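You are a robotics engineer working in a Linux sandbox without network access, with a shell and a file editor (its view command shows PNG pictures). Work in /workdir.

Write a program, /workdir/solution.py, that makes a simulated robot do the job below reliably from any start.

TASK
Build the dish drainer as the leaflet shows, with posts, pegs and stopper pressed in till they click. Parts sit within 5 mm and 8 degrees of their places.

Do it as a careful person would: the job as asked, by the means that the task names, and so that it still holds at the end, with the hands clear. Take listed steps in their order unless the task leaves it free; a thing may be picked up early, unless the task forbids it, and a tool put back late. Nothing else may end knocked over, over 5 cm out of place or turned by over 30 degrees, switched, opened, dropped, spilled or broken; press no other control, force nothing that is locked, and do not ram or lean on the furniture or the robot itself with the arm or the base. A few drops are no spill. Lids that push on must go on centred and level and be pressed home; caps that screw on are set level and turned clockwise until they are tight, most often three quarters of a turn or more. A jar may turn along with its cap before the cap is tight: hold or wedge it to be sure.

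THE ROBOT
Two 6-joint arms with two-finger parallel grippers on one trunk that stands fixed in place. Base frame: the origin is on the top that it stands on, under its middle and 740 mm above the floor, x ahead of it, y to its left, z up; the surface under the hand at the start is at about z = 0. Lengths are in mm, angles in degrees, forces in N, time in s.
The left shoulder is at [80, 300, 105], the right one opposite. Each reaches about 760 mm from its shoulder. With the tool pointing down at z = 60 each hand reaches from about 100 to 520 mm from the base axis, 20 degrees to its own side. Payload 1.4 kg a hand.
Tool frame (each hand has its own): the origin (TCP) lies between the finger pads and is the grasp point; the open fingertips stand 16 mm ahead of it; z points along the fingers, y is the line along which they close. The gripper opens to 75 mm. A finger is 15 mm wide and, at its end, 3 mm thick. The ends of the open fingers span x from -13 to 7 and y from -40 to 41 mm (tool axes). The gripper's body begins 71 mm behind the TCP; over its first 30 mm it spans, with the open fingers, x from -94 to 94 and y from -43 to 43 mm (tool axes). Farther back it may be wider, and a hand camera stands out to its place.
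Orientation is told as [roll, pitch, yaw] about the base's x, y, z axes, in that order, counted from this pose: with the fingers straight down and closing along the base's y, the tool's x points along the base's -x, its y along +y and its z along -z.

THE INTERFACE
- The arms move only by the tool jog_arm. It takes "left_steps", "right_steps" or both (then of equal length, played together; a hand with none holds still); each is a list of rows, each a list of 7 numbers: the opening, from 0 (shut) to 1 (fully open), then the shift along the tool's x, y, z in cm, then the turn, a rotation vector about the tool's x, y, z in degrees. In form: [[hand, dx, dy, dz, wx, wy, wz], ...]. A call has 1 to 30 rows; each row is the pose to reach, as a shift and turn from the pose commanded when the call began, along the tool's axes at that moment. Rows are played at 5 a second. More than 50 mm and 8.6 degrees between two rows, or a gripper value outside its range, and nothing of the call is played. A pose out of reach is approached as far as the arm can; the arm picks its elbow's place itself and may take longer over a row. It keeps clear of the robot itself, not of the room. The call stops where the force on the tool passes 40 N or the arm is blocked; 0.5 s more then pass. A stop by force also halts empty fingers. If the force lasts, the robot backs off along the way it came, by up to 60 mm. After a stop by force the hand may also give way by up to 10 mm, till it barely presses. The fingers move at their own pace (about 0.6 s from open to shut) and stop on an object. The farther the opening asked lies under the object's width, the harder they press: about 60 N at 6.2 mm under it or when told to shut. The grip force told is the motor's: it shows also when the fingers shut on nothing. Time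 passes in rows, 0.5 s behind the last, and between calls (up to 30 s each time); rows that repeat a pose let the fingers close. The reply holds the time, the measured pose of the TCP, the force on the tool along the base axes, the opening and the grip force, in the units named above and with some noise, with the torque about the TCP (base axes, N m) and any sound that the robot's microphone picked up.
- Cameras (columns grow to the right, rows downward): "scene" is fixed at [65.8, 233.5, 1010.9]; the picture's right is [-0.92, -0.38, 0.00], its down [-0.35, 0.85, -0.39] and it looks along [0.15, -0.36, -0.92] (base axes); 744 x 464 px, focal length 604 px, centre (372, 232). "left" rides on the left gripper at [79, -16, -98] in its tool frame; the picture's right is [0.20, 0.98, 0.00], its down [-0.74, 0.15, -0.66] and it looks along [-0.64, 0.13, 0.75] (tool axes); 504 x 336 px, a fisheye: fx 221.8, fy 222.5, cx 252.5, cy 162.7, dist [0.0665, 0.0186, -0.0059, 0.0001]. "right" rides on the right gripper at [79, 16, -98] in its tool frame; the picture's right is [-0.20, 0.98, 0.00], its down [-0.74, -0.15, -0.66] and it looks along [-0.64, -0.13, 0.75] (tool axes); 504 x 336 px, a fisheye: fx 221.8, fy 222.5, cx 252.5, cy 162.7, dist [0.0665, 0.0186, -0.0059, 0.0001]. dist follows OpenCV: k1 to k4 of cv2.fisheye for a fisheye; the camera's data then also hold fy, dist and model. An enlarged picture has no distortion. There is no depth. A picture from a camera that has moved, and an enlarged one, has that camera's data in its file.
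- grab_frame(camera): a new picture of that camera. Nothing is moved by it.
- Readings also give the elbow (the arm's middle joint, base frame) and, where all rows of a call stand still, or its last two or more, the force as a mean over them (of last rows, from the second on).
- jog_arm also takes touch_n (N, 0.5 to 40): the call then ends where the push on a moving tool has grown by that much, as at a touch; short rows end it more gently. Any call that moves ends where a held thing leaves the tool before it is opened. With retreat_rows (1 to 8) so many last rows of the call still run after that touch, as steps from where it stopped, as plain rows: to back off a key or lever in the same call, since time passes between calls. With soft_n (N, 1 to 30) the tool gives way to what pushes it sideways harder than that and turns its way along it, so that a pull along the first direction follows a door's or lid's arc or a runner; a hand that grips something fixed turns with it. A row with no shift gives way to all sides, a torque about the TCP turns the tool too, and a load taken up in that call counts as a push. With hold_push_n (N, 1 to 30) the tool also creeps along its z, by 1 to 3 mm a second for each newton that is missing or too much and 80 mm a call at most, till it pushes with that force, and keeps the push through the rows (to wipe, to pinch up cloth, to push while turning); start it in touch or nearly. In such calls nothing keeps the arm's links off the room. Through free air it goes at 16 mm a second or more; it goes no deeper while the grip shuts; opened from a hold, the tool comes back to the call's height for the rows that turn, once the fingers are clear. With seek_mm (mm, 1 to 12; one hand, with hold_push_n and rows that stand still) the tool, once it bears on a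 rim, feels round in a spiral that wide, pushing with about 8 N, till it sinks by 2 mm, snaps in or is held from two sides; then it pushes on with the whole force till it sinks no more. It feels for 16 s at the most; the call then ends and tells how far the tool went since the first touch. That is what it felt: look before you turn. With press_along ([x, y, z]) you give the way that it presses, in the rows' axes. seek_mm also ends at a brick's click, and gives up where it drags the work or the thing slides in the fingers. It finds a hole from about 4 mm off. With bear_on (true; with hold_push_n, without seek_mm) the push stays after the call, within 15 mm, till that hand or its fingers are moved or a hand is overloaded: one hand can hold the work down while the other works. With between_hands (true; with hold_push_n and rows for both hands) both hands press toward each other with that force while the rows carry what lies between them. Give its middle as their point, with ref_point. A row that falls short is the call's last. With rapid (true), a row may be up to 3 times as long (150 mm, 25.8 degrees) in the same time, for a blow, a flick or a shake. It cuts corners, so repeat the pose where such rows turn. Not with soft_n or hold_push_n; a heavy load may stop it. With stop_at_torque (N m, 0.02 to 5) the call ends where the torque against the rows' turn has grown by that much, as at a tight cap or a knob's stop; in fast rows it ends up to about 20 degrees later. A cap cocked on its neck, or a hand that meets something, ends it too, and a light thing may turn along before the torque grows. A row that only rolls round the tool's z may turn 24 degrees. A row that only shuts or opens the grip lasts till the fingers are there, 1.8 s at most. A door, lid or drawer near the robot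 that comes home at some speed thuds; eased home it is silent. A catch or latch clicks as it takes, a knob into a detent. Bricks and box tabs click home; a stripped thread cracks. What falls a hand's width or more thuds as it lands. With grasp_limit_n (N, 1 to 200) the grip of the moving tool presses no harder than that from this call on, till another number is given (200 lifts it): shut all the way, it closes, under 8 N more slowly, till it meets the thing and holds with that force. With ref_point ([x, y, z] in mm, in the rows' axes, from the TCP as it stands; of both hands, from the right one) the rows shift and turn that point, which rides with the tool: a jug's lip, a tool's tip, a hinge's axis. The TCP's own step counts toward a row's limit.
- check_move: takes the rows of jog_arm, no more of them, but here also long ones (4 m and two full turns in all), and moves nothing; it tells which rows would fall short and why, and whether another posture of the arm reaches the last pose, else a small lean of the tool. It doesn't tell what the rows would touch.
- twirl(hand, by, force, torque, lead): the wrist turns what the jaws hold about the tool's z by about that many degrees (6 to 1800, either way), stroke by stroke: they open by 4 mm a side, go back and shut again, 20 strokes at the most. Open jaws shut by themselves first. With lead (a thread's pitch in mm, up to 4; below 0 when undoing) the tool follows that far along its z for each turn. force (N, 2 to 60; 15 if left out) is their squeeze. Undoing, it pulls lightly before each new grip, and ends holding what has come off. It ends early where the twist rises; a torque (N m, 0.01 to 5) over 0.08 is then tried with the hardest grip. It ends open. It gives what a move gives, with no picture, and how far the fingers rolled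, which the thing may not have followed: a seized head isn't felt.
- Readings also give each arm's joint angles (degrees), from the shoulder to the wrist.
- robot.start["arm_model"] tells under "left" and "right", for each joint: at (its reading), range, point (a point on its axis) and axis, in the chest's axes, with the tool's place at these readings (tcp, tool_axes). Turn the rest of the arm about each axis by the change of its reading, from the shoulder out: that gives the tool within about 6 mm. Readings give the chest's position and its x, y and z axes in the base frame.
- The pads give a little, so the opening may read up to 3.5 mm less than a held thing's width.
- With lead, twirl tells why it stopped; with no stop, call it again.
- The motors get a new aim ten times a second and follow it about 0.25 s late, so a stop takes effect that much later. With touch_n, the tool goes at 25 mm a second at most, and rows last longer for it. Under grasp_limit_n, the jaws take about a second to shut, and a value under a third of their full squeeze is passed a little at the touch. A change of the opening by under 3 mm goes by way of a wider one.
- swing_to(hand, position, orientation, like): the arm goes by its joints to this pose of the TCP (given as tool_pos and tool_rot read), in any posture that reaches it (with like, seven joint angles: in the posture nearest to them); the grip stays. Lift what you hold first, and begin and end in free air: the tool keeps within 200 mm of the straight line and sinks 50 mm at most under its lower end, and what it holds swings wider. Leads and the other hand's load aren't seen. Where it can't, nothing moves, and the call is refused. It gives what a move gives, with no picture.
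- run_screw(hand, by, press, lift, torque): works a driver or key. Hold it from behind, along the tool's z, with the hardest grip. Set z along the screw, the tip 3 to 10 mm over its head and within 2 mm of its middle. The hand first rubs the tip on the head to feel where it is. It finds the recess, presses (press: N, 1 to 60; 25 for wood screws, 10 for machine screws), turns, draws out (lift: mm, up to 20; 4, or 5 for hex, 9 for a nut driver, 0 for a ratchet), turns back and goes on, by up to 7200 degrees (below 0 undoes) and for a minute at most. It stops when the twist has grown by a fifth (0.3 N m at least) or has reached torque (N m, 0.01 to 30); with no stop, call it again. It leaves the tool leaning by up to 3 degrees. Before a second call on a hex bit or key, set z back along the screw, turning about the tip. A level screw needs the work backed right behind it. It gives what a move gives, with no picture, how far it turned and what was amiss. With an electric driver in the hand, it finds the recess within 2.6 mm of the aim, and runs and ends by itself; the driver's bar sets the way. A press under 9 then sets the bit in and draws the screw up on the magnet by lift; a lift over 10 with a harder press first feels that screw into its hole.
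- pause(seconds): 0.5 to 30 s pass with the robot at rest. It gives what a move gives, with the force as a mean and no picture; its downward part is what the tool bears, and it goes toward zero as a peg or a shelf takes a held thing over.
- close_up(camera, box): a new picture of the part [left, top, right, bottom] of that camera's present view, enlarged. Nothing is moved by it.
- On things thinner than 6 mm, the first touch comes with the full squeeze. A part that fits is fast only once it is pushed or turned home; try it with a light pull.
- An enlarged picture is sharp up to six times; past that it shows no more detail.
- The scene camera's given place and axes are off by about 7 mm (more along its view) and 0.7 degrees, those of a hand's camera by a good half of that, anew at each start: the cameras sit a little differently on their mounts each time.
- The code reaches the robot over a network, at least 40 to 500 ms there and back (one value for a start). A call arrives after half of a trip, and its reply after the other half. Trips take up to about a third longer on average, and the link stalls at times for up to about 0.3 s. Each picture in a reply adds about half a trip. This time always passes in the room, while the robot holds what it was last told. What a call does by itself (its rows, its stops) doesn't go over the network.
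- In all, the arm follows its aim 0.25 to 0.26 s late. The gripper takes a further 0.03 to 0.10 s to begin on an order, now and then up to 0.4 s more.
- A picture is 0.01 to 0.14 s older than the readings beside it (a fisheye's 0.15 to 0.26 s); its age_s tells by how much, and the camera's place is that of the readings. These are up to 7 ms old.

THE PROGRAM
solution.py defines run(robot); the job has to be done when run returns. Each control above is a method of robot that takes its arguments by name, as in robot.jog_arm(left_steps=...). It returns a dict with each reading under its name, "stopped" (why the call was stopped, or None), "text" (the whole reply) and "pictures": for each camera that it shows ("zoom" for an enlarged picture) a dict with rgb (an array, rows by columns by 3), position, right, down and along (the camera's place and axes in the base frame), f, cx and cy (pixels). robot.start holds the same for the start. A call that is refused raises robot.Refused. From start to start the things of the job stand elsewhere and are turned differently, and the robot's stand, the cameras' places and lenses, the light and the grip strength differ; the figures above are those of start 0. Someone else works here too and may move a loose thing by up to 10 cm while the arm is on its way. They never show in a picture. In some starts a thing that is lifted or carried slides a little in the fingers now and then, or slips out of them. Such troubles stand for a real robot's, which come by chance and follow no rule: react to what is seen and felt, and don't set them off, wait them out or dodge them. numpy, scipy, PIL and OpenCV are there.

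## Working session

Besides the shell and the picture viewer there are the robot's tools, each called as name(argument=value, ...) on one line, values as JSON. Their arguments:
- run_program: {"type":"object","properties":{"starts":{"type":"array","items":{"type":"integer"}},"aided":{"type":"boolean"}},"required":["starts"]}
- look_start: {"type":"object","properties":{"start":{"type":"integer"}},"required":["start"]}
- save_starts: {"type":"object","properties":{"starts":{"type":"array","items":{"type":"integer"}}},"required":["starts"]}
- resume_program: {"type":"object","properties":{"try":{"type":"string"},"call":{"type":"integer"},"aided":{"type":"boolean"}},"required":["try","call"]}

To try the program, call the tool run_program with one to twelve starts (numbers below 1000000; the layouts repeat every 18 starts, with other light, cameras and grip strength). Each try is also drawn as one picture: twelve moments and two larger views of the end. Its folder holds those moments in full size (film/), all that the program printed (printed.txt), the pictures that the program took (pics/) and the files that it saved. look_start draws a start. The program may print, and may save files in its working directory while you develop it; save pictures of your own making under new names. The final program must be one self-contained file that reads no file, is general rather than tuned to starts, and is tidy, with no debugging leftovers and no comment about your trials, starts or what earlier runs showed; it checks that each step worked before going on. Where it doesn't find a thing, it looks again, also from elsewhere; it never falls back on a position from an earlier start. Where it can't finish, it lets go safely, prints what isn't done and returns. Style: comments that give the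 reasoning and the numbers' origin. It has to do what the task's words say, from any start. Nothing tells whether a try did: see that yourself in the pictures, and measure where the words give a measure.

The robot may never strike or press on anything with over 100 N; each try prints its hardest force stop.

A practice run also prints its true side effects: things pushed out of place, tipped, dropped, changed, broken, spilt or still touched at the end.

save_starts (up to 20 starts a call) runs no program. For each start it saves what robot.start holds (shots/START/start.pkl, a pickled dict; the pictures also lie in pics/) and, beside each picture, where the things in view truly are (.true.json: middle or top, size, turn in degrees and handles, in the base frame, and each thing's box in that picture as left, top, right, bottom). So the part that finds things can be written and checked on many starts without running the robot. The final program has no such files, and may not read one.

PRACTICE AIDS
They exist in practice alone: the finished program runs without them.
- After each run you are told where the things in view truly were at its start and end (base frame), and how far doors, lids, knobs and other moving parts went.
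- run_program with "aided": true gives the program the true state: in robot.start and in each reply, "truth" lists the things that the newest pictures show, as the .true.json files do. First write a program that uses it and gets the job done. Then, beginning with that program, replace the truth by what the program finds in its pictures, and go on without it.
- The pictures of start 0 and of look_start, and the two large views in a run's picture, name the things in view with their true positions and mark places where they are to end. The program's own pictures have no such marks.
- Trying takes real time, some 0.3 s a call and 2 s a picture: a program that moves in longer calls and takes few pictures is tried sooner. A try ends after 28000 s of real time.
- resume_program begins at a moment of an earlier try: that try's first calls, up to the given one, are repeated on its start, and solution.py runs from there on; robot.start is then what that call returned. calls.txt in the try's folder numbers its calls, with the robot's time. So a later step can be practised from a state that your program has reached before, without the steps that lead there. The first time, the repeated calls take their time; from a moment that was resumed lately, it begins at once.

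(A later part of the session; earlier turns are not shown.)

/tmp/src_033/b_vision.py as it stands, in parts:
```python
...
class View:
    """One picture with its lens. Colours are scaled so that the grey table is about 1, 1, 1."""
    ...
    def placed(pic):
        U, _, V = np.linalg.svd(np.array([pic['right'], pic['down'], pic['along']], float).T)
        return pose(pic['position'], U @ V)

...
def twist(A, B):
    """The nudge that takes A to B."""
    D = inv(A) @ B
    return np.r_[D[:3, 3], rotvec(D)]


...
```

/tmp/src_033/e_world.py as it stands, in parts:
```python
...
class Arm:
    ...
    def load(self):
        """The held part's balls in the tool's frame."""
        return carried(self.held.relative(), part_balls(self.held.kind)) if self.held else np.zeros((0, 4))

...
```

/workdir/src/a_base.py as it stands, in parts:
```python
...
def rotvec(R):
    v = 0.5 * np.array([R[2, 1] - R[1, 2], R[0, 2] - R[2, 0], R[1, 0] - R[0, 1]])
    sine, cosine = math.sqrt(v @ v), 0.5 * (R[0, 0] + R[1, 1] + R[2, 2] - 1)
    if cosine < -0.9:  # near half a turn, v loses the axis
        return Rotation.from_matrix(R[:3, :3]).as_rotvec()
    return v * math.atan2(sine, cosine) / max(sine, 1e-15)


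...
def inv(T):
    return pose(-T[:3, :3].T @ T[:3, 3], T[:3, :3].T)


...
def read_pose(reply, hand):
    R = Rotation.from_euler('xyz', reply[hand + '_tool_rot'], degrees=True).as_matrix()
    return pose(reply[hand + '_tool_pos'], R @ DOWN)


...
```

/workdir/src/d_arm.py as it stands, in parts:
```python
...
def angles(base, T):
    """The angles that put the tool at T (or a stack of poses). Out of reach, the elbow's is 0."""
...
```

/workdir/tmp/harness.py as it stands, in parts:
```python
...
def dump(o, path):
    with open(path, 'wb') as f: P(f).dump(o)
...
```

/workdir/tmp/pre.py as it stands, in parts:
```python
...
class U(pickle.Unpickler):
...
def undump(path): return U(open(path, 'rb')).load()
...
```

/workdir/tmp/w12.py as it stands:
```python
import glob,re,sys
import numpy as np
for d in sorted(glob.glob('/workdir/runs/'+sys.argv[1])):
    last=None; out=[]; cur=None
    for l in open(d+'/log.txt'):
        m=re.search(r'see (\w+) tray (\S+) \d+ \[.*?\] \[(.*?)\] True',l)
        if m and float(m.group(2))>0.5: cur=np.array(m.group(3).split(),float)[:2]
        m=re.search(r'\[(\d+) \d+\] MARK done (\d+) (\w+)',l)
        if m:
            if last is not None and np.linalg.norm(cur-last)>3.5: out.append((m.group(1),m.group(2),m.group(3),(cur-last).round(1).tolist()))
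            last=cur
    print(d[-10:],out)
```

View /workdir/tmp/a.png

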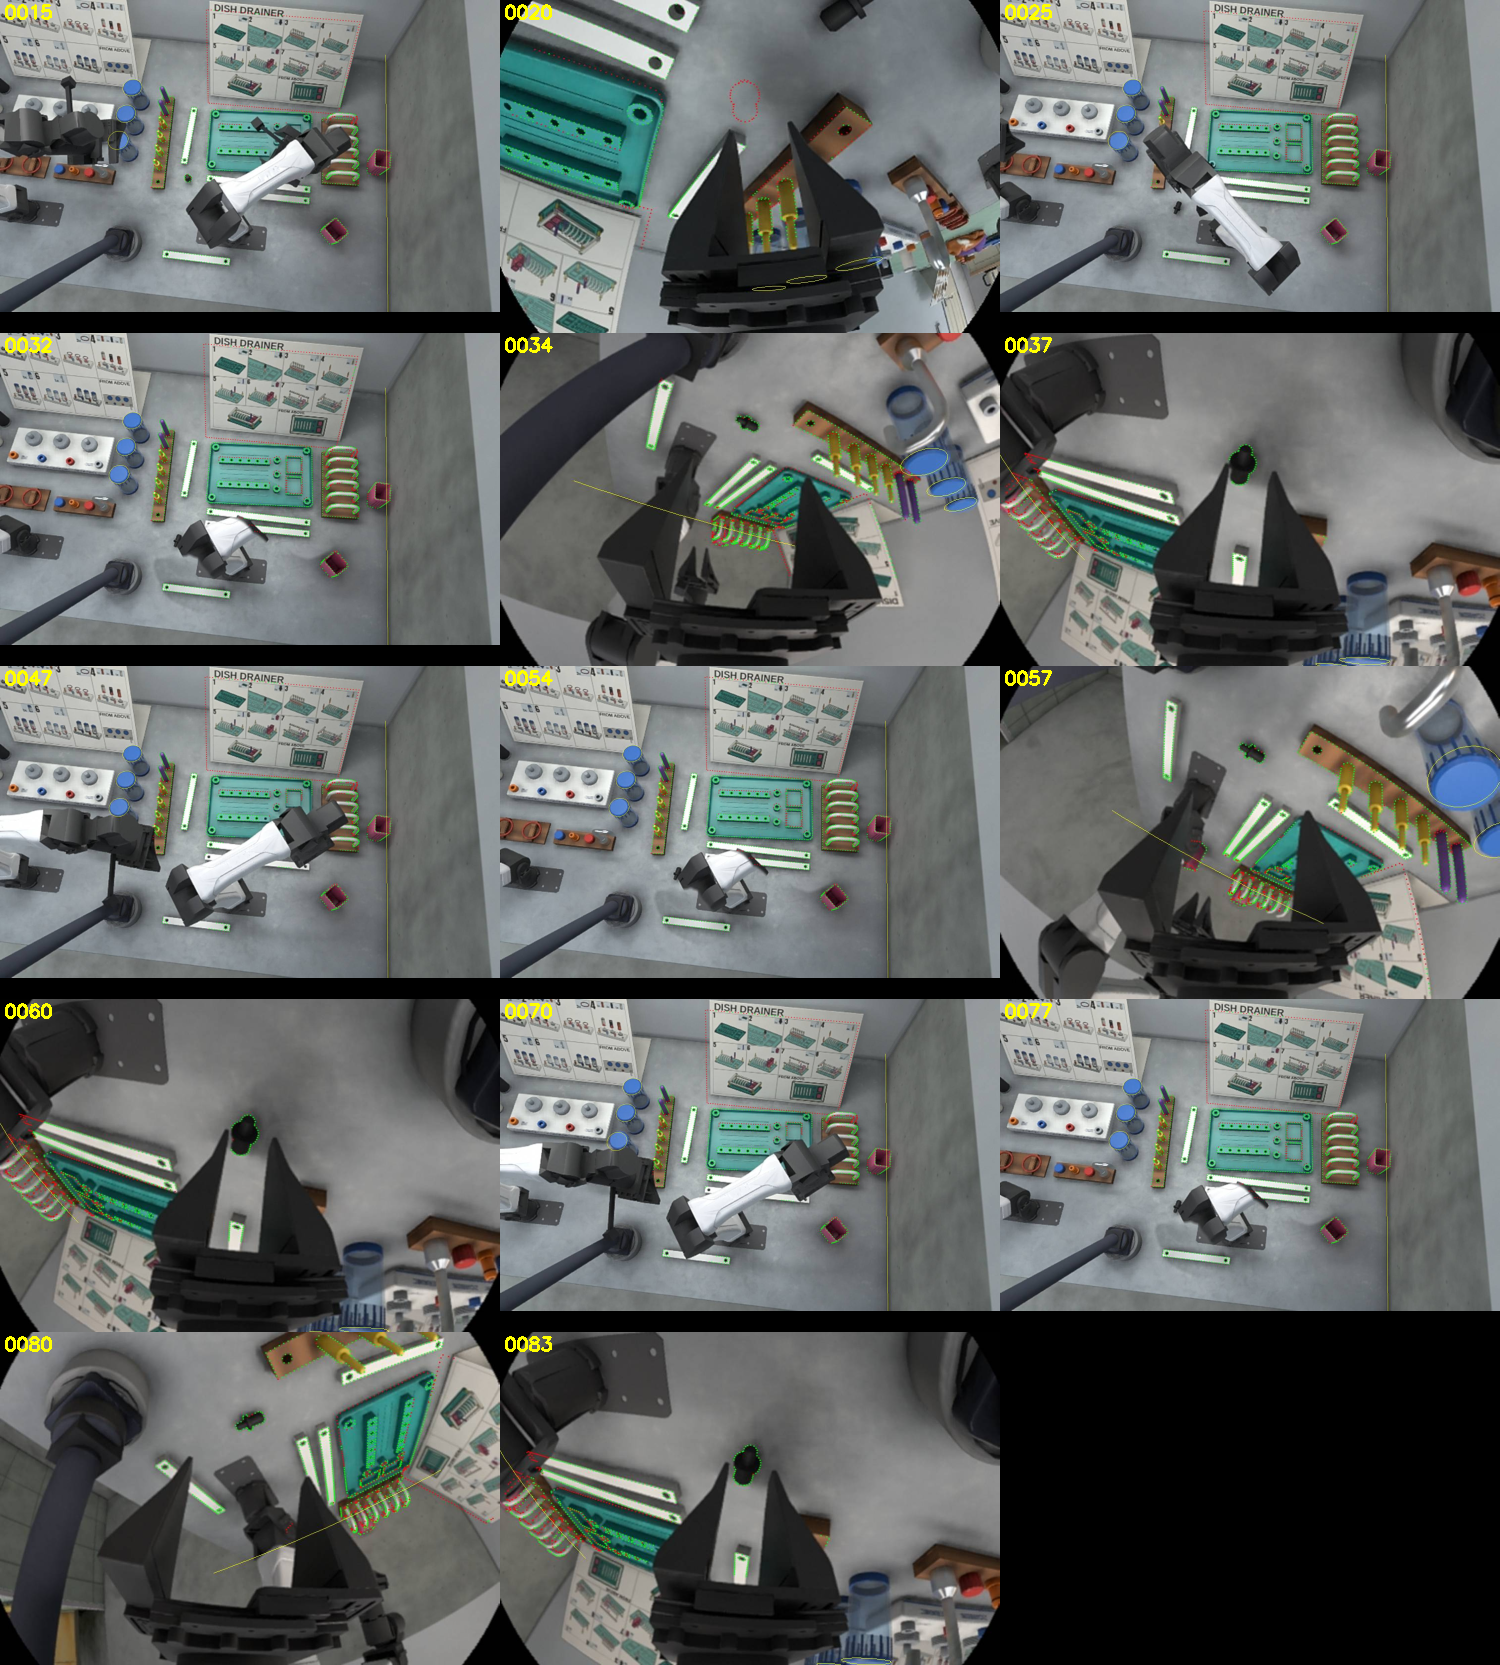

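```bash
cd /workdir && grep -n "stopper" src/c_parts.py src/f_find.py | cut -c1-220; grep -n "def finger_pieces" -A14 src/c_parts.py; grep -h "PLAN stopper" -A14 runs/0[23]*/log.txt | grep "PLAN stopper\| shut " | grep -A1 "PLAN stopper.*\[-\?[1-9][.0-9]* \+0\. " | cut -c1-160 | head -40
```

```text
src/c_parts.py:13:PLUG = 14.0       # length of the plug under a post, a peg, the stopper or a hoop's leg
src/c_parts.py:23:SEATS = ([('stopper', flat(*TRAY_BOSSES[1], z=7))]
src/c_parts.py:31:DEPTH = {'stopper': PLUG, 'post': PLUG, 'peg': PLUG, 'hoop': PLUG, 'cup': 12.0,
src/c_parts.py:33:PLUGGED = ('stopper', 'post', 'peg')
src/c_parts.py:40:CATCH = {'stopper': 2.2, 'post': 2.2, 'peg': 2.2, 'hoop': 1.6, 'cup': 1.4, 'long rail': 2.3, 'short rail': 2.3}
src/c_parts.py:55:    'stopper': [lying(10.1, 20, ry(98.5)), lying(19, 19, ry(180))],
src/c_parts.py:115:    'stopper': Shape('black', [PLUG_PIECE, turned((10.5, PLUG), (10.5, 18)), turned((7.1, 18), (8, 35), (6.1, 38))]),
src/c_parts.py:169:    'stopper': [rod((0, 0, 5), (0, 0, 12), 5), rod((0, 0, 20), (0, 0, 31), 7.6)]
src/f_find.py:95:    if kind == 'stopper':
133:def finger_pieces(opening):
134-    """The two fingers in the tool's frame, as the hand camera sees them."""
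135-    tip = np.array([[6.4, -0.1, 14.5], [6.3, 3, 15.6], [-5.4, 0, 14.6], [-5, 3.7, 16]])
136-    waist = np.array([[6.2, 8, -12], [9.7, 1, -12.1], [-29.4, 0.7, -12.1]])
137-    root = np.array([[-56.8, 3.1, -58], [6, 27.4, -58], [-10.9, 2, -58], [-58.9, 30, -58]])
138-    return [(np.vstack(p) + [0, opening / 2, 0]) * [1, side, 1]
139-            for side in (1, -1) for p in ((tip, waist), (waist, root))]
140-
141-
142-# For keeping clear of them, things are sets of rounded boxes: (pose, half sizes, radius).
143-
144-def slab(centre, half, r=0.0, R=None):
145-    return pose(centre, R), np.array(half, float) - r, r
146-
147-
[35 118] PLAN stopper left 17.3 [-7.01  0.    2.12] [0.97 0.   0.26] [121.36 144.05  13.64] [ 0.56 -0.81 -0.18] 
[40 137]  shut 8.6 [-0.97 -0.43 -1.96 -0.22 -0.37  0.11] [-0.3 -1.8 -0.7]
--
[474 1529] PLAN stopper left 5.2 [6. 0. 4.] [-1.  0. -0.] [422.88 237.43  19.49] [-0.   -0.01  1.  ] HANDOVER
[488 1574] PLAN stopper left 5.7 [7.01 0.   2.12] [-0.97  0.    0.26] [235.5   67.32 233.11] [-0.97 -0.2   0.15] HANDOVER
[497 1612] PLAN stopper right 5.1 [ 0.  0. 46.] [ 0.34  0.   -0.94] [367.87  54.05 301.78] [-0.73 -0.66  0.17] HANDOVER
--
[56 221] PLAN stopper left 13.9 [6. 0. 4.] [-1.  0. -0.] [114.6  -46.54  13.61] [ 0.29  0.94 -0.18] 18 
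[62 242]  shut 8.6 [ 0.25 -0.35 -0.49  0.28 -0.05 -0.06] [-0.1  0.4  0.2]
--
[33 168] PLAN stopper right 15.4 [6. 0. 4.] [-1.  0. -0.] [201.8  159.41  13.61] [-0.2  -0.96 -0.18] 18 
[40 211]  shut 8.8 [-0.18 -0.21  0.03 -0.11 -0.02 -0.17] [4.3 5.  8.1]
--
[32 143] PLAN stopper right 27.8 [-9.5  0.  30. ] [ 1.  0. -0.] [ 192.51 -200.01   13.61] [-0.84  0.52 -0.18] 18 
[39 186]  shut 14.4 [-0.57  0.78 -0.83 -0.05  0.1   0.24] [-1.8 -0.1  1.7]
[40 190] PLAN stopper left 6.2 [6. 0. 4.] [-1.  0. -0.] [ 194.43 -198.37   41.57] [-0.84  0.52 -0.17] 10 HANDOVER
[55 300] PLAN stopper left 6.2 [7.01 0.   2.12] [-0.97  0.    0.26] [237.34  74.69 282.71] [ 0.98  0.18 -0.  ] 10 HANDOVER
[68 387] PLAN stopper right 4.5 [ 0.  0. 38.] [ 0.17  0.   -0.98] [229.98  76.65 287.87] [0.77 0.47 0.43] 12 HANDOVER
--
[49 288] PLAN stopper right 41.0 [10.51  0.   32.82] [-0.97  0.   -0.26] [ 402.29 -261.38   13.61] [-0.95 -0.24 -0.18] 18 
[73 415] PLAN stopper right 42.1 [ 9.5  0.  30. ] [-1.  0. -0.] [ 401.93 -261.45   13.61] [-0.95 -0.25 -0.18] 10 
[91 495] PLAN stopper right 36.4 [10.51  0.   32.82] [-0.97  0.   -0.26] [ 402.55 -261.24   17.77] [-0.97 -0.21 -0.11] 13 
[100 532] PLAN stopper right 37.2 [10.36  0.   35.98] [-0.87  0.   -0.5 ] [ 401.62 -261.57   17.52] [-0.97 -0.21 -0.1 ] 18 
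[116 591] PLAN stopper right 35.5 [10.36  0.   35.98] [-0.87  0.   -0.5 ] [ 398.08 -262.44   16.83] [-0.97 -0.21 -0.1 ] 10 
[134 667] PLAN stopper right 39.4 [10.51  0.   32.82] [-0.97  0.   -0.26] [ 438.01 -250.36   17.68] [-0.97 -0.2  -0.13] 12 
[15 79] PLAN stopper right 4.5 [ 0.  0. 38.] [-0.34  0.   -0.94] [ 149.44 -289.37    0.  ] [ 0. -0.  1.] 13 
--
[41 174] PLAN stopper right 31.3 [-10.51   0.    27.18] [0.97 0.   0.26] [ 205.42 -323.21   13.61] [ 0.58 -0.79 -0.18] 10 
[46 198]  shut 14.2 [-0.47  0.72 -0.46 -0.08  0.03  0.23] [ 2.4 -0.4  0.7]
[47 202] PLAN stopper left 6.0 [6. 0. 4.] [-1.  0. -0.] [ 206.28 -324.73   40.42] [ 0.6  -0.79 -0.16] 10 HANDOVER
[56 276] PLAN stopper right 4.4 [ 0.  0. 38.] [ 0.17  0.   -0.98] [274.59 -43.3  253.77] [0.98 0.11 0.19] 12 HANDOVER
--
[41 166] PLAN stopper right 31.0 [10.51  0.   32.82] [-0.97  0.   -0.26] [462.73 -76.96  13.61] [-0.82  0.55 -0.18] 18 
[50 218] PLAN stopper left 5.3 [6. 0. 4.] [-1.  0. -0.] [464.48 -73.51  40.29] [-0.82  0.55 -0.18] 10 HANDOVER
[59 287] PLAN stopper right 4.5 [ 0.  0. 38.] [ 0.17  0.   -0.98] [283.96 -13.17 271.04] [-0.92 -0.16 -0.36] 12 HANDOVER
--
[55 337] PLAN stopper right 16.8 [7.01 0.   2.12] [-0.97  0.    0.26] [ 415.4  -120.66   19.39] [-0.72  0.66 -0.22] 10 
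[63 369] PLAN stopper left 4.1 [ 0.  0. 38.] [ 0.57  0.   -0.82] [ 416.89 -120.71   43.9 ] [-0.72  0.68 -0.15] 12 HANDOVER
--
[92 220] PLAN stopper right 28.0 [10.36  0.   35.98] [-0.87  0.   -0.5 ] [127.03  48.93  13.61] [-0.14 -0.97 -0.18] 18 
```

```bash
cd /workdir && awk 'NR>=600 && NR<=740' runs/035_start89/log.txt | grep -v " lag \| route \|review\| see \| text \| near " | cut -c1-150 | head -70; python3 tmp/w12.py '035_*' | cut -c1-200
```

```text
[322 1058]  tips [[-1.6, -0.9, 15.2], [-1.6, -0.9, 15.3]] 0.48
[323 1062]  aim  [[-0.1, 0.4, 15.4], [0.2, 0.2, 15.2]]
[324 1064]  tips [[-1.1, -0.4, 15.4], [-0.9, -0.6, 15.2]] 0.49
[325 1068]  sunk [[-0.2, -0.6, 11.6], [0.0, -0.8, 11.5]] [-0.9  0.1  8.5]
[326 1073]  pushed [[-0.1, -0.5, 11.7], [0.1, -0.7, 11.6]] [-2.2  0.1  6.9] False
[327 1108]  sought [[-0.0, -1.3, 11.6], [-0.7, -0.7, 11.4]] [-2.8 -0.3  3.9] False
[327 1108]  in [[-0.0, -1.3, 11.6], [-0.7, -0.7, 11.4]] [-2.8 -0.3  3.9] False
[330 1115]  tips [[-1.3, -0.8, 32.0], [-2.2, -0.1, 32.0]] 0.62
[332 1121]  aside [[-1.4, -0.5, 32.6], [-2.1, 0.1, 32.3]] 0.4 True
[333 1124]  aim  [[-0.4, -0.5, 16.1], [-0.5, -0.5, 16.2]]
[334 1126]  tips [[-1.7, -1.3, 15.9], [-1.8, -1.2, 16.2]] 0.45
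[335 1130]  aim  [[-0.4, -0.7, 16.0], [-0.4, -0.8, 16.0]]
[336 1132]  tips [[-1.1, -1.3, 16.2], [-1.1, -1.3, 16.2]] 0.45
[337 1136]  aim  [[-0.1, 1.0, 15.7], [-0.1, 1.0, 15.6]]
[338 1138]  tips [[-1.2, 0.1, 15.6], [-1.2, 0.1, 15.7]] 0.45
[339 1141]  aim  [[-0.7, -0.8, 16.4], [-0.7, -0.8, 16.7]]
[340 1143]  tips [[-1.9, -1.5, 16.1], [-1.9, -1.5, 16.4]] 0.45
[342 1150]  sunk [[-0.3, -0.9, 12.6], [-0.3, -0.9, 12.6]] [-0.3  0.   0.9]
[343 1155]  pushed [[-0.3, -1.1, 12.3], [-0.3, -1.1, 12.3]] [ 0.9 -0.2  4.9] False
[344 1187]  sought [[-0.9, -1.2, 11.8], [-1.0, -1.1, 11.9]] [-3.3 -0.1  3.7] False
[344 1187]  in [[-0.9, -1.2, 11.8], [-1.0, -1.1, 11.9]] [-3.3 -0.1  3.7] False
[347 1194]  tips [[-2.1, -1.7, 32.3], [-2.4, -1.4, 32.7]] 0.64
[349 1199]  aside [[-2.2, -1.2, 32.9], [-2.4, -1.0, 33.0]] 0.4 True
[350 1202]  aim  [[2.0, -1.5, 16.2], [1.9, -1.4, 16.1]]
[351 1204]  tips [[1.0, -2.3, 15.9], [0.8, -2.1, 15.9]] 0.45
[352 1207]  aim  [[-0.6, -0.3, 15.5], [-0.5, -0.4, 15.4]]
[353 1209]  tips [[-1.9, -1.2, 15.2], [-1.9, -1.3, 15.3]] 0.45
[354 1211]  aim  [[-0.8, -0.1, 16.4], [-0.9, -0.0, 16.6]]
[355 1213]  tips [[-2.0, -0.6, 16.3], [-2.0, -0.6, 16.5]] 0.46
[356 1216]  aim  [[-0.5, 0.1, 15.7], [-0.5, 0.1, 15.8]]
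[357 1218]  tips [[-1.7, -0.5, 15.4], [-1.7, -0.5, 15.6]] 0.45
[358 1221]  sunk [[-0.9, -1.2, 11.3], [-1.0, -1.1, 11.4]] [-0.3 -1.2 11. ]
[359 1226]  pushed [[-0.4, -0.7, 11.9], [-0.5, -0.6, 12.0]] [-4.  -0.1  2.8] False
[360 1254]  sought [[-0.0, -0.9, 11.5], [-0.5, -0.6, 11.6]] [ 2.7 -0.5 10.5] False
[360 1254]  in [[-0.0, -0.9, 11.5], [-0.5, -0.6, 11.6]] [ 2.7 -0.5 10.5] False
[362 1258] TROUBLE the cup does not go in
[362 1258] MARK trouble
[368 1265]  put cost [1.01]
[371 1276]  tips [[-1.6, -1.0, 23.7], [-1.7, -0.9, 24.1]] 0.63
[372 1278]  aim  [[-0.0, -0.9, 16.0], [-0.1, -0.9, 16.0]]
[373 1282]  tips [[-1.6, -1.7, 15.6], [-1.6, -1.7, 15.8]] 0.61
[374 1284]  aim  [[1.0, 0.8, 16.5], [0.9, 0.8, 16.3]]
[375 1286]  tips [[-0.5, 0.0, 16.2], [-0.5, 0.1, 16.0]] 0.61
[376 1289]  sunk [[0.6, -0.1, 9.2], [0.5, -0.0, 9.0]] [-1.2 -0.7  0. ]
[377 1293]  pushed [[1.1, -0.1, -0.2], [1.1, -0.0, -0.5]] [ 3.1 -1.7 10.2] True
[377 1293]  in [[1.1, -0.1, -0.2], [1.1, -0.0, -0.5]] [ 3.1 -1.7 10.2] True
[381 1297] MARK done 13 cup
[382 1299] PLAN cup right 4.2 [21.5 -0.  79. ] [ 0.    0.57 -0.82] [  93.84 -575.28    0.2 ] [ 0. -0.  1.] 14 
[385 1306]  pre [-2.96 -0.97  0.75  0.12 -0.1  -0.05]
[386 1309]  at [-0.28 -0.02 -0.57 -0.06 -0.14  0.1 ] [-0.8  1.8 -0.2]
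[387 1310]  shut 2.1 [-0.1  -0.66 -0.18  0.11  0.01 -0.  ] [ 0.8 -1.4  2.5]
[388 1311]  put cost [0.1]
[391 1327]  tips [[2.7, -2.4, 29.2], [1.6, -1.5, 27.8]] 0.65
[392 1330]  aim  [[1.4, -0.9, 15.9], [1.4, -1.0, 15.9]]
[393 1334]  tips [[1.2, -1.3, 15.5], [1.2, -1.3, 15.6]] 0.62
[394 1337]  aim  [[-0.5, -1.3, 16.1], [-0.5, -1.3, 16.3]]
[395 1339]  tips [[-0.6, -1.4, 15.9], [-0.6, -1.4, 16.0]] 0.61
[396 1342]  aim  [[-0.1, -0.5, 15.5], [0.1, -0.7, 15.4]]
[397 1343]  tips [[-0.3, -1.0, 15.3], [-0.0, -1.1, 15.3]] 0.6
[398 1346]  aim  [[-0.1, -0.1, 16.0], [-0.2, -0.0, 16.0]]
[399 1350]  tips [[-0.2, -0.3, 15.8], [-0.3, -0.3, 15.9]] 0.6
35_start83 [('372', '17', 'short', [-3.9, -1.6])]
35_start84 [('62', '1', 'hoop', [-8.0, -6.4])]
35_start85 []
35_start86 []
35_start87 []
35_start88 []
35_start89 [('247', '10', 'post', [2.5, -6.2]), ('268', '11', 'peg', [-3.0, 4.7])]
35_start90 [('212', '9', 'post', [3.1, -2.6]), ('270', '12', 'peg', [7.5, 0.3]), ('296', '13', 'cup', [0.2, 4.0])]
35_start91 [('342', '12', 'peg', [6.9, -0.1])]
35_start92 [('280', '12', 'peg', [6.8, 1.0]), ('317', '13', 'cup', [9.3, 2.8])]
35_start93 []
35_start94 []
```

```bash
cd /workdir && grep "^\[\(34[7-9]\|35[0-8]\) " runs/035_start89/log.txt | grep -v " route \|review\| text " | cut -c1-210; python3 - <<'E'
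import pickle,numpy as np
exec(open('tmp/pre.py').read())
rec=pickle.load(open('runs/035_start89/rec.pkl','rb'))
for n,k,a,r,t in rec:
    if 350<=n<=358: print(n,k,{x:r[x] for x in r if x in('t','right_tool_pos','right_tool_rot')}, [ (np.round(p['position'],1)) for p in r.get('pictures',{}).values()])
E
```

```text
[347 1193]   see right tray 0.86 219 [ 0.46 -0.05  0.38  0.06 -0.1  -0.08] [ 360.14 -257.1    -1.43] True
[347 1193]   see right cup 0.79 79 [-0.   -0.55 -0.19 -0.36  0.12 -0.14] [ 391.53 -359.28   35.84] True
[347 1194]  tips [[-2.1, -1.7, 32.3], [-2.4, -1.4, 32.7]] 0.64
[348 1197]   see left tray 0.82 711 [-0.16 -0.13  0.36  0.04 -0.08  0.07] [ 359.92 -256.88   -1.41] True
[348 1197]   see left rack 0.91 94 [-0.12  0.12 -0.22 -0.   -0.01 -0.01] [ 323.79 -550.33    0.31] True
[348 1197]   see left long rail 1.0 74 [-0.02  0.42  0.03 -0.01 -0.02 -0.01] [ 222.51 -275.72   -0.15] True
[348 1197]   see left cup 0.95 20 [ 0.36  0.13  0.03 -0.   -0.   -0.09] [  93.85 -575.29    0.2 ] True
[349 1199]   see left tray 0.82 260 [-0.01  0.11 -0.32 -0.18  0.21  0.01] [ 360.38 -256.83   -1.41] True
[349 1199]   see left cup 0.93 140 [-0.09  0.68  0.46  0.42  0.01  0.18] [ 392.42 -358.92   36.21] True
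[349 1199]  aside [[-2.2, -1.2, 32.9], [-2.4, -1.0, 33.0]] 0.4 True
[350 1202]    lag [ 0.14  0.07 -0.06 -0.11 -0.3   0.01] [ 1.  1.  1. -1.  1.  1.] band [0.06 0.21 0.13 0.32 0.52 0.57] bias [-0.05 -0.17  0.2  -0.16  0.07 -0.03] [0.1 0.  0.6]
[350 1202]  aim  [[2.0, -1.5, 16.2], [1.9, -1.4, 16.1]]
[351 1204]   see right tray 0.82 244 [-0.35 -0.07 -0.17  0.04  0.04  0.03] [ 360.39 -256.82   -1.43] True
[351 1204]  tips [[1.0, -2.3, 15.9], [0.8, -2.1, 15.9]] 0.45
[352 1207]    lag [-0.15  0.09 -0.22  0.18 -0.09  0.04] [ 1.  1.  1. -1.  1.  1.] band [0.09 0.23 0.12 0.34 0.46 0.57] bias [ 0.   -0.15  0.18 -0.19 -0.04 -0.03] [0.7 0.1 1.9]
[352 1207]  aim  [[-0.6, -0.3, 15.5], [-0.5, -0.4, 15.4]]
[353 1208]   see right tray 0.83 249 [ 0.02  0.39  0.02  0.08 -0.04  0.02] [ 360.39 -256.81   -1.43] True
[353 1209]  tips [[-1.9, -1.2, 15.2], [-1.9, -1.3, 15.3]] 0.45
[354 1211]    lag [ 0.01 -0.08  0.2  -0.22  0.21 -0.03] [ 1.  1.  1. -1.  1.  1.] band [0.06 0.24 0.07 0.3  0.44 0.58] bias [-0.05 -0.11  0.1  -0.13 -0.07 -0.01] [-1.2 -0.5  0.7]
[354 1211]  aim  [[-0.8, -0.1, 16.4], [-0.9, -0.0, 16.6]]
[355 1213]   see right tray 0.84 250 [-0.01 -0.15 -0.14  0.   -0.03  0.02] [ 360.38 -256.81   -1.44] True
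[355 1213]  tips [[-2.0, -0.6, 16.3], [-2.0, -0.6, 16.5]] 0.46
[356 1216]    lag [ 0.01 -0.09  0.05 -0.01  0.14 -0.04] [ 1.  1.  1. -1.  1.  1.] band [0.06 0.23 0.11 0.35 0.49 0.57] bias [-0.05 -0.14  0.17 -0.21  0.01 -0.03] [-0.7  0.   0.2]
[356 1216]  aim  [[-0.5, 0.1, 15.7], [-0.5, 0.1, 15.8]]
[357 1217]   see right tray 0.82 245 [ 0.06 -0.02 -0.07  0.01 -0.02  0.02] [ 360.38 -256.81   -1.44] True
[357 1218]  tips [[-1.7, -0.5, 15.4], [-1.7, -0.5, 15.6]] 0.45
[358 1221]  sunk [[-0.9, -1.2, 11.3], [-1.0, -1.1, 11.4]] [-0.3 -1.2 11. ]
350 jog_arm {'t': 785.4, 'right_tool_pos': [392.9, -362.0, 93.8], 'right_tool_rot': [-1.1, -16.5, -87.9]} []
351 grab_frame {} []
352 jog_arm {'t': 788.2, 'right_tool_pos': [393.8, -359.5, 93.0], 'right_tool_rot': [-0.9, -16.3, -87.6]} []
353 grab_frame {} []
354 jog_arm {'t': 791.0, 'right_tool_pos': [394.3, -359.6, 94.0], 'right_tool_rot': [-0.9, -16.0, -87.8]} []
355 grab_frame {} []
356 jog_arm {'t': 793.8, 'right_tool_pos': [394.3, -359.9, 93.2], 'right_tool_rot': [-0.9, -16.1, -87.8]} []
357 grab_frame {} []
358 jog_arm {'t': 796.8, 'right_tool_pos': [393.0, -360.0, 89.1], 'right_tool_rot': [-0.9, -16.1, -87.9]} []
```

```bash
cd /workdir && export OMP_NUM_THREADS=1 OPENBLAS_NUM_THREADS=1 && cat > tmp/z5.py <<'E'
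exec(open('/workdir/tmp/pre.py').read())
np.set_printoptions(precision=2,suppress=True,linewidth=200)
for d in sorted(glob.glob('/workdir/runs/%s'%sys.argv[1])):
    rec=pickle.load(open(d+'/rec.pkl','rb')); last=None; rows={'left':[],'right':[]}
    for n,k,a,r,t in rec:
        if 'right_tool_pos' in r: last=r; lk=(k,a)
        f=d+'/st/shot%04d.pkl'%n
        if k=='grab_frame' and a['camera']!='scene' and last and os.path.exists(f):
            h=a['camera']
            if len(rows[h])>=25: continue
            w,name,pic,gain,aim=undump(f)
            T=View.placed(pic)@inv(w.arms[h].camera.local)
            rows[h].append(twist(read_pose(last,h),T)*[1,1,1,57.3,57.3,57.3])
    for h in rows:
        if rows[h]: R=np.array(rows[h]); print(d[-11:],h,len(R),'median',np.median(R,0),'mad',1.48*np.median(np.abs(R-np.median(R,0)),0))
E
python3 tmp/z5.py '035_start8[3-9]'; cat runs/035_start89/pics/$(ls runs/035_start89/pics | grep right.json | head -1); cat start0/pics/000_right.json; grep -n "def placed" -A8 src/b_vision.py; grep -n "def read_pose" -A6 src/a_base.py
```

```text
035_start83 left 2 median [-0.13  0.37 -0.4  -0.02  0.06 -0.03] mad [0.14 0.5  0.26 0.06 0.03 0.04]
035_start83 right 25 median [ 0.    0.08  0.09  0.   -0.03 -0.  ] mad [0.18 0.23 0.15 0.04 0.05 0.03]
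035_start84 left 25 median [ 0.2  -0.15 -0.22  0.09 -0.07 -0.  ] mad [0.31 0.33 0.21 0.07 0.05 0.03]
035_start84 right 25 median [ 0.34 -0.43 -0.17  0.04 -0.   -0.03] mad [0.21 0.24 0.24 0.03 0.04 0.02]
035_start85 left 2 median [-0.6   0.75  0.03 -0.03 -0.12 -0.08] mad [0.91 0.34 0.21 0.1  0.06 0.01]
035_start85 right 25 median [ 0.06 -0.25 -0.33  0.   -0.02 -0.01] mad [0.28 0.36 0.09 0.04 0.04 0.03]
035_start86 left 25 median [ 0.57  0.08 -0.02  0.06  0.02 -0.  ] mad [0.44 0.15 0.24 0.04 0.04 0.03]
035_start86 right 25 median [-0.11  0.08  0.19  0.04 -0.02  0.  ] mad [0.29 0.26 0.22 0.04 0.03 0.05]
035_start87 left 6 median [-0.08  0.14 -0.59 -0.   -0.06 -0.01] mad [0.09 0.11 0.19 0.02 0.06 0.02]
035_start87 right 25 median [ 0.15  0.26 -0.02  0.03  0.03 -0.01] mad [0.38 0.19 0.2  0.05 0.03 0.02]
035_start88 left 4 median [-0.04  0.4  -0.15  0.02  0.06 -0.11] mad [0.16 0.49 0.35 0.09 0.08 0.03]
035_start88 right 25 median [-0.06 -0.16 -0.33  0.09  0.03 -0.01] mad [0.29 0.45 0.3  0.06 0.05 0.04]
035_start89 left 12 median [-0.11 -0.39 -0.29  0.02  0.01 -0.  ] mad [0.42 0.78 0.23 0.03 0.04 0.03]
035_start89 right 25 median [ 0.17 -0.13 -0.04 -0.01  0.05  0.  ] mad [0.26 0.26 0.24 0.03 0.04 0.04]
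{"position": [320.3, -279.9, 227.9], "right": [0.2111, 0.9774, 0.0081], "down": [0.7334, -0.1639, 0.6598], "along": [0.6463, -0.1334, -0.7514], "f": 221.8, "cx": 252.5, "cy": 162.7, "fy": 222.5, "dist": [0.0665, 0.0186, -0.0059, 0.0001], "model": "fisheye", "age_s": 0.216}{"position": [320.7, -280.4, 231.5], "right": [0.2094, 0.9778, 0.0105], "down": [0.7333, -0.1641, 0.6598], "along": [0.6469, -0.1305, -0.7514], "f": 221.8, "cx": 252.5, "cy": 162.7, "fy": 222.5, "dist": [0.0665, 0.0186, -0.0059, 0.0001], "model": "fisheye", "age_s": 0.223}28:    def placed(pic):
29-        U, _, V = np.linalg.svd(np.array([pic['right'], pic['down'], pic['along']], float).T)
30-        return pose(pic['position'], U @ V)
31-
32-    @staticmethod
33-    def grey_of(img):
34-        px = img[::3, ::3].reshape(-1, 3)
35-        px = px[px.min(1) > 25]
36-        grey = np.ones(3)
95:def read_pose(reply, hand):
96-    R = Rotation.from_euler('xyz', reply[hand + '_tool_rot'], degrees=True).as_matrix()
97-    return pose(reply[hand + '_tool_pos'], R @ DOWN)
98-
99-
100-def tool_pose(p, yaw, lean=0.0):
101-    """Tool at p with its back towards heading `yaw`; `lean` swings the fingers that way."""
```

```bash
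cd /workdir && export OMP_NUM_THREADS=1 OPENBLAS_NUM_THREADS=1 && cat > tmp/z6.py <<'E'
exec(open('/workdir/tmp/pre.py').read())
np.set_printoptions(precision=2,suppress=True,linewidth=200)
d='/workdir/runs/035_start89'
rec=pickle.load(open(d+'/rec.pkl','rb')); last=None
for n,k,a,r,t in rec:
    if 'right_tool_pos' in r: last=r
    f=d+'/st/shot%04d.pkl'%n
    if k=='grab_frame' and a['camera']=='right' and 318<n<400:
        h='right'; w,name,pic,gain,aim=undump(f); arm=w.arms[h]
        T=View.placed(pic)@inv(arm.camera.local); R=read_pose(last,h)
        print(n,'base shift',T[:3,3]-R[:3,3],'dq',np.degrees(angles(arm.base,T)-angles(arm.base,R)),'way',arm.way,'play',np.degrees(w.belief.x[arm.own[12:18]]),'q',np.degrees(arm.q).round())
E
python3 tmp/z6.py
```

```text
320 base shift [-0.76  1.34 -0.19] dq [ 0.16 -0.19  0.28 -0.03 -0.08  0.18] way [ 1.   -0.89  1.   -1.    0.45  1.  ] play [-0.06 -0.04 -0.02 -0.03 -0.04 -0.02] q [-10.  14.  81.  83.  16.  78.]
322 base shift [-0.74  1.24  0.07] dq [ 0.17 -0.21  0.25 -0.02 -0.02  0.13] way [ 1.   -0.4   1.   -1.    0.87  1.  ] play [-0.06 -0.04 -0.03 -0.03 -0.04 -0.02] q [-9. 14. 81. 83. 16. 78.]
324 base shift [-0.87  1.53 -0.08] dq [ 0.2  -0.2   0.26  0.03 -0.04  0.24] way [ 1.   -1.    1.   -0.83  0.7   1.  ] play [-0.06 -0.04 -0.03 -0.03 -0.04 -0.02] q [-9. 14. 81. 82. 16. 78.]
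330 base shift [-0.54  1.32 -0.17] dq [ 0.14 -0.16  0.23 -0.04 -0.11  0.16] way [ 1.   -1.    0.54  0.76  0.27  1.  ] play [-0.06 -0.04 -0.03 -0.03 -0.04 -0.02] q [-9. 14. 78. 86. 16. 79.]
334 base shift [-0.64  1.5   0.06] dq [ 0.2  -0.11  0.12  0.12 -0.05  0.23] way [ 1.    0.29  1.   -0.18  0.68  1.  ] play [-0.06 -0.04 -0.03 -0.03 -0.04 -0.02] q [-9. 15. 80. 83. 16. 78.]
336 base shift [-0.67  1.09  0.15] dq [ 0.14 -0.2   0.21 -0.   -0.03  0.13] way [ 0.96 -1.    1.   -1.    0.58  1.  ] play [-0.06 -0.04 -0.03 -0.03 -0.04 -0.02] q [-10.  14.  81.  83.  16.  78.]
338 base shift [-0.81  1.3   0.36] dq [ 0.18 -0.21  0.18  0.09 -0.02  0.2 ] way [ 1.   -0.38  1.   -0.41  0.86  1.  ] play [-0.06 -0.04 -0.03 -0.03 -0.04 -0.02] q [-9. 15. 80. 83. 16. 78.]
340 base shift [-0.46  1.54 -0.22] dq [ 0.23 -0.11  0.19  0.02 -0.01  0.28] way [ 1.    0.26  1.   -0.67  0.96  1.  ] play [-0.06 -0.04 -0.03 -0.03 -0.04 -0.02] q [-9. 15. 80. 83. 16. 78.]
347 base shift [-0.46  1.3   0.32] dq [ 0.2  -0.15  0.11  0.07 -0.    0.18] way [ 0.32 -1.   -0.26  1.   -0.48  1.  ] play [-0.06 -0.04 -0.03 -0.03 -0.04 -0.02] q [-10.  13.  78.  86.  15.  78.]
351 base shift [-0.66  1.28 -0.17] dq [ 0.18 -0.17  0.25 -0.01 -0.02  0.23] way [ 1.   -0.11  1.   -1.    0.88  1.  ] play [-0.06 -0.04 -0.03 -0.03 -0.03 -0.02] q [-9. 14. 81. 83. 16. 78.]
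353 base shift [-0.59  1.25 -0.03] dq [ 0.14 -0.09  0.12  0.1  -0.09  0.21] way [ 1.    0.22  1.   -0.33  0.39  1.  ] play [-0.06 -0.04 -0.03 -0.03 -0.03 -0.02] q [-9. 14. 81. 83. 16. 78.]
355 base shift [-0.62  1.15  0.09] dq [ 0.17 -0.16  0.18  0.04 -0.01  0.19] way [ 1.   -0.05  1.   -0.75  0.55  1.  ] play [-0.06 -0.04 -0.03 -0.03 -0.03 -0.02] q [-9. 15. 80. 83. 16. 78.]
357 base shift [-0.51  1.09 -0.04] dq [ 0.13 -0.16  0.21 -0.04 -0.07  0.11] way [ 1.   -0.05  1.   -1.    0.5   1.  ] play [-0.06 -0.04 -0.03 -0.03 -0.03 -0.02] q [-9. 15. 80. 83. 16. 78.]
371 base shift [-0.67  1.45  0.07] dq [ 0.2  -0.1   0.11  0.12 -0.03  0.17] way [ 1.    0.31  1.   -0.17 -1.    0.12] play [-0.06 -0.04 -0.03 -0.03 -0.03 -0.02] q [-9. 14. 79. 84. 16. 78.]
373 base shift [-0.58  1.38  0.  ] dq [ 0.17 -0.11  0.14  0.08 -0.07  0.18] way [ 1.   -0.31  1.   -0.5   0.51  1.  ] play [-0.06 -0.04 -0.03 -0.03 -0.03 -0.02] q [-9. 14. 81. 83. 16. 78.]
375 base shift [-0.81  1.58 -0.13] dq [ 0.22 -0.19  0.26  0.01 -0.04  0.19] way [ 1.   -0.24  1.   -0.95  0.74  1.  ] play [-0.06 -0.04 -0.03 -0.03 -0.03 -0.02] q [-9. 14. 81. 83. 17. 79.]
381 base shift [-0.36  1.34  0.08] dq [ 0.2  -0.1   0.1   0.05 -0.03  0.15] way [ 1.   -1.   -0.32  1.    0.81  1.  ] play [-0.06 -0.04 -0.03 -0.03 -0.03 -0.02] q [-7. 14. 77. 87. 17. 80.]
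385 base shift [ 0.55  1.67 -0.  ] dq [ 0.25 -0.22  0.15  0.29 -0.04  0.29] way [ 0.65 -1.    1.    0.91  0.75  0.96] play [-0.06 -0.04 -0.03 -0.04 -0.03 -0.02] q [-66. -12. 106.  77.  37.  74.]
391 base shift [-0.22 -0.01 -0.09] dq [-0.03 -0.02  0.02  0.03 -0.02 -0.02] way [ 0.82 -1.    1.   -0.77 -1.   -1.  ] play [-0.06 -0.04 -0.03 -0.04 -0.03 -0.02] q [-19. -20. 114.  53.  -7. -18.]
393 base shift [-0.03  0.08 -0.32] dq [-0.02  0.08 -0.01  0.03 -0.06 -0.01] way [-0.04  1.    0.9  -0.82  0.63  0.95] play [-0.06 -0.04 -0.03 -0.04 -0.03 -0.02] q [-21. -18. 116.  51. -11. -20.]
395 base shift [-0.23  0.06 -0.44] dq [-0.02 -0.02  0.11 -0.06 -0.03 -0.02] way [ 0.86 -0.31  1.   -1.    0.79  0.89] play [-0.06 -0.04 -0.03 -0.04 -0.03 -0.02] q [-21. -18. 116.  51. -11. -20.]
397 base shift [-0.41 -0.02  0.04] dq [-0.02 -0.02 -0.03  0.13  0.01 -0.06] way [-0.09 -0.21  0.82 -0.12  0.9   0.62] play [-0.06 -0.04 -0.03 -0.04 -0.03 -0.02] q [-21. -18. 116.  50. -11. -20.]
399 base shift [-0.11 -0.12 -0.2 ] dq [-0.04  0.07 -0.04  0.06 -0.03 -0.02] way [ 0.38  0.88  0.76 -0.61  0.83  0.85] play [-0.06 -0.04 -0.03 -0.04 -0.03 -0.02] q [-21. -18. 116.  50. -11. -19.]
```

```bash
cd /workdir && export OMP_NUM_THREADS=1 OPENBLAS_NUM_THREADS=1 && cat > tmp/z7.py <<'E'
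exec(open('/workdir/tmp/pre.py').read())
np.set_printoptions(precision=2,suppress=True,linewidth=200)
out={}
for d in sorted(glob.glob('/workdir/runs/%s'%sys.argv[1])):
    rec=pickle.load(open(d+'/rec.pkl','rb')); last=None; rows={'left':[],'right':[]}; rest={}
    for n,k,a,r,t in rec:
        if 'right_tool_pos' in r: last=r
        for h in rows:
            if k=='jog_arm' and h+'_steps' in a:
                s=np.array(a[h+'_steps']); rest[h]=len(s)>4 and np.abs(s[-5:]-s[-1]).max()<1e-9
        f=d+'/st/shot%04d.pkl'%n
        if k=='grab_frame' and a['camera']!='scene' and last and os.path.exists(f):
            h=a['camera']
            w,name,pic,gain,aim=U(open(f,'rb')).load()
            rows[h].append((n,read_pose(last,h),View.placed(pic),rest.get(h,False),w.arms[h].camera.local,last[h+'_joint angles']))
    out[d[-11:]]=rows
pickle.dump(out,open('/tmp/z7.pkl','wb'))
E
python3 tmp/z7.py '035_*' && cat > tmp/z8.py <<'E'
exec(open('/workdir/tmp/pre.py').read())
np.set_printoptions(precision=2,suppress=True,linewidth=200)
out=pickle.load(open('/tmp/z7.pkl','rb'))
for d,rows in out.items():
    for h,R in rows.items():
        if len(R)<20: continue
        rest=np.array([r[3] for r in R]); y=np.array([(r[2]@inv(r[4]))[:3,3]-r[1][:3,3] for r in R]); A=np.array([np.c_[np.eye(3),r[1][:3,:3]] for r in R])
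        x=np.linalg.lstsq(A[rest].reshape(-1,6),y[rest].ravel(),rcond=None)[0]; e=y-A@x
        rot=np.array([np.degrees(rotvec((r[2]@inv(r[4]))@inv(r[1]))) for r in R])
        print(d,h,len(R),rest.sum(),'c',x[:3],'m',x[3:],'rms raw',np.sqrt((y[rest]**2).mean(0)),'max %.1f'%np.linalg.norm(y[rest],axis=1).max(),'fit',e[rest].std(0),'unrested',np.sqrt((e[~rest]**2).mean(0)),'rot',np.sqrt((rot[rest]**2).mean(0)))
E
python3 tmp/z8.py
```

```text
035_start83 right 90 79 c [ 0.71 -0.36 -0.07] m [ 0.64  0.32 -0.08] rms raw [0.53 0.31 0.28] max 1.3 fit [0.14 0.16 0.17] unrested [0.11 0.11 0.27] rot [0.07 0.04 0.03]
035_start84 left 27 22 c [-0.56  0.04 -0.44] m [-0.42  0.01 -0.46] rms raw [0.48 0.27 0.21] max 1.1 fit [0.2  0.17 0.17] unrested [0.2  0.2  0.14] rot [0.13 0.05 0.05]
035_start84 right 80 69 c [-0.26  0.56 -0.09] m [-0.09 -0.9  -0.21] rms raw [0.64 0.42 0.22] max 1.6 fit [0.15 0.15 0.18] unrested [0.23 0.16 0.15] rot [0.05 0.06 0.03]
035_start85 right 94 85 c [-0.88  0.05 -0.12] m [-0.74 -0.3  -0.27] rms raw [0.69 0.45 0.37] max 1.9 fit [0.18 0.14 0.14] unrested [0.23 0.38 0.21] rot [0.05 0.05 0.03]
035_start86 left 32 29 c [ 0.15  0.64 -0.36] m [ 0.27 -0.48 -0.22] rms raw [0.39 0.53 0.31] max 1.4 fit [0.17 0.13 0.15] unrested [0.11 0.11 0.22] rot [0.04 0.06 0.04]
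035_start86 right 73 64 c [ 0.86  0.16 -0.08] m [ 0.56 -0.04 -0.16] rms raw [0.6  0.32 0.23] max 1.4 fit [0.16 0.13 0.15] unrested [0.16 0.16 0.09] rot [0.04 0.04 0.03]
035_start87 right 101 89 c [0.56 0.28 0.04] m [ 0.56 -0.05 -0.09] rms raw [0.31 0.44 0.22] max 1.3 fit [0.16 0.17 0.16] unrested [0.14 0.14 0.12] rot [0.04 0.06 0.03]
035_start88 right 103 89 c [-0.89  0.31 -0.01] m [-0.83 -0.37 -0.13] rms raw [0.72 0.48 0.4 ] max 1.8 fit [0.15 0.16 0.17] unrested [0.17 0.17 0.12] rot [0.08 0.1  0.05]
035_start89 right 109 99 c [ 0.29  0.85 -0.08] m [ 0.44 -0.9  -0.21] rms raw [0.53 0.79 0.18] max 1.8 fit [0.15 0.14 0.15] unrested [0.14 0.14 0.14] rot [0.05 0.04 0.03]
035_start90 right 80 67 c [-0.38 -0.53 -0.3 ] m [-0.53  0.48 -0.1 ] rms raw [0.42 0.33 0.18] max 1.4 fit [0.14 0.17 0.16] unrested [0.19 0.12 0.14] rot [0.08 0.06 0.05]
035_start91 left 33 31 c [-0.33 -0.23 -0.31] m [-0.36  0.18 -0.32] rms raw [0.29 0.24 0.28] max 1.0 fit [0.12 0.14 0.2 ] unrested [0.1  0.17 0.06] rot [0.05 0.05 0.07]
035_start91 right 91 81 c [-0.71  0.    0.16] m [-0.8   0.11  0.  ] rms raw [0.5  0.49 0.48] max 1.6 fit [0.14 0.14 0.18] unrested [0.18 0.11 0.14] rot [0.06 0.04 0.07]
035_start92 right 93 74 c [-0.36  0.71 -0.08] m [-0.55 -0.7  -0.09] rms raw [0.45 0.4  0.26] max 1.5 fit [0.15 0.14 0.17] unrested [0.18 0.17 0.14] rot [0.05 0.05 0.03]
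035_start93 right 86 71 c [-0.53 -0.22  0.17] m [-0.65  0.33  0.22] rms raw [0.32 0.52 0.21] max 1.3 fit [0.14 0.15 0.16] unrested [0.18 0.14 0.19] rot [0.04 0.06 0.04]
035_start94 right 88 80 c [-0.26  0.49 -0.11] m [-0.34 -0.29 -0.03] rms raw [0.31 0.38 0.19] max 1.0 fit [0.16 0.15 0.16] unrested [0.14 0.15 0.13] rot [0.05 0.04 0.04]
```

```bash
cd /workdir && export OMP_NUM_THREADS=1 OPENBLAS_NUM_THREADS=1 && python3 tmp/z7.py '03[245]_*' && cat > tmp/z9.py <<'E'
exec(open('/workdir/tmp/pre.py').read())
np.set_printoptions(precision=2,suppress=True,linewidth=200)
out=pickle.load(open('/tmp/z7.pkl','rb')); all=[]
for d,rows in out.items():
    for h,R in rows.items():
        if len(R)<20: continue
        rest=np.array([r[3] for r in R]); y=np.array([(r[2]@inv(r[4]))[:3,3]-r[1][:3,3] for r in R]); A=np.array([np.c_[np.eye(3),r[1][:3,:3]] for r in R])
        x=np.linalg.lstsq(A[rest].reshape(-1,6),y[rest].ravel(),rcond=None)[0]; e=y-A@x
        rot=np.array([np.degrees(rotvec((r[2]@inv(r[4]))@inv(r[1]))) for r in R])
        all+=[(np.linalg.norm(e[k]),np.linalg.norm(rot[k]),d,h,R[k][0],rest[k]) for k in range(len(R))]
print(len(all),np.percentile([a[0] for a in all],[50,90,99,99.9]),np.percentile([a[1] for a in all],[50,90,99,99.9]))
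for a in sorted(all,reverse=True)[:8]: print(a)
for a in sorted(all,key=lambda a:-a[1])[:4]: print(a)
E
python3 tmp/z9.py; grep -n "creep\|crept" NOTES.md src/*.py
```

```text
3629 [0.24 0.39 0.55 0.77] [0.08 0.13 0.19 0.28]
(np.float64(1.7677119436016677), np.float64(0.4702660193401305), '032_start61', 'right', 301, np.False_)
(np.float64(1.240558466274496), np.float64(0.3637623219598534), '035_start85', 'right', 298, np.False_)
(np.float64(1.159361882926713), np.float64(0.2908898617744812), '034_start79', 'right', 290, np.False_)
(np.float64(0.7739355872982037), np.float64(0.08128820694227495), '034_start75', 'right', 425, np.False_)
(np.float64(0.7683782027016718), np.float64(0.1493672220340417), '032_start55', 'right', 361, np.False_)
(np.float64(0.7455885559843984), np.float64(0.11497798512286231), '032_start56', 'right', 322, np.True_)
(np.float64(0.7311587879395126), np.float64(0.11333884659759415), '034_start73', 'right', 401, np.False_)
(np.float64(0.6991368603899811), np.float64(0.04913027171598617), '034_start75', 'right', 375, np.True_)
(np.float64(1.7677119436016677), np.float64(0.4702660193401305), '032_start61', 'right', 301, np.False_)
(np.float64(1.240558466274496), np.float64(0.3637623219598534), '035_start85', 'right', 298, np.False_)
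(np.float64(0.6941880046086882), np.float64(0.33669504150133656), '035_start84', 'left', 28, np.True_)
(np.float64(1.159361882926713), np.float64(0.2908898617744812), '034_start79', 'right', 290, np.False_)
src/i_look.py:60:        if arm:  # the arm may have crept on since its last reading
```

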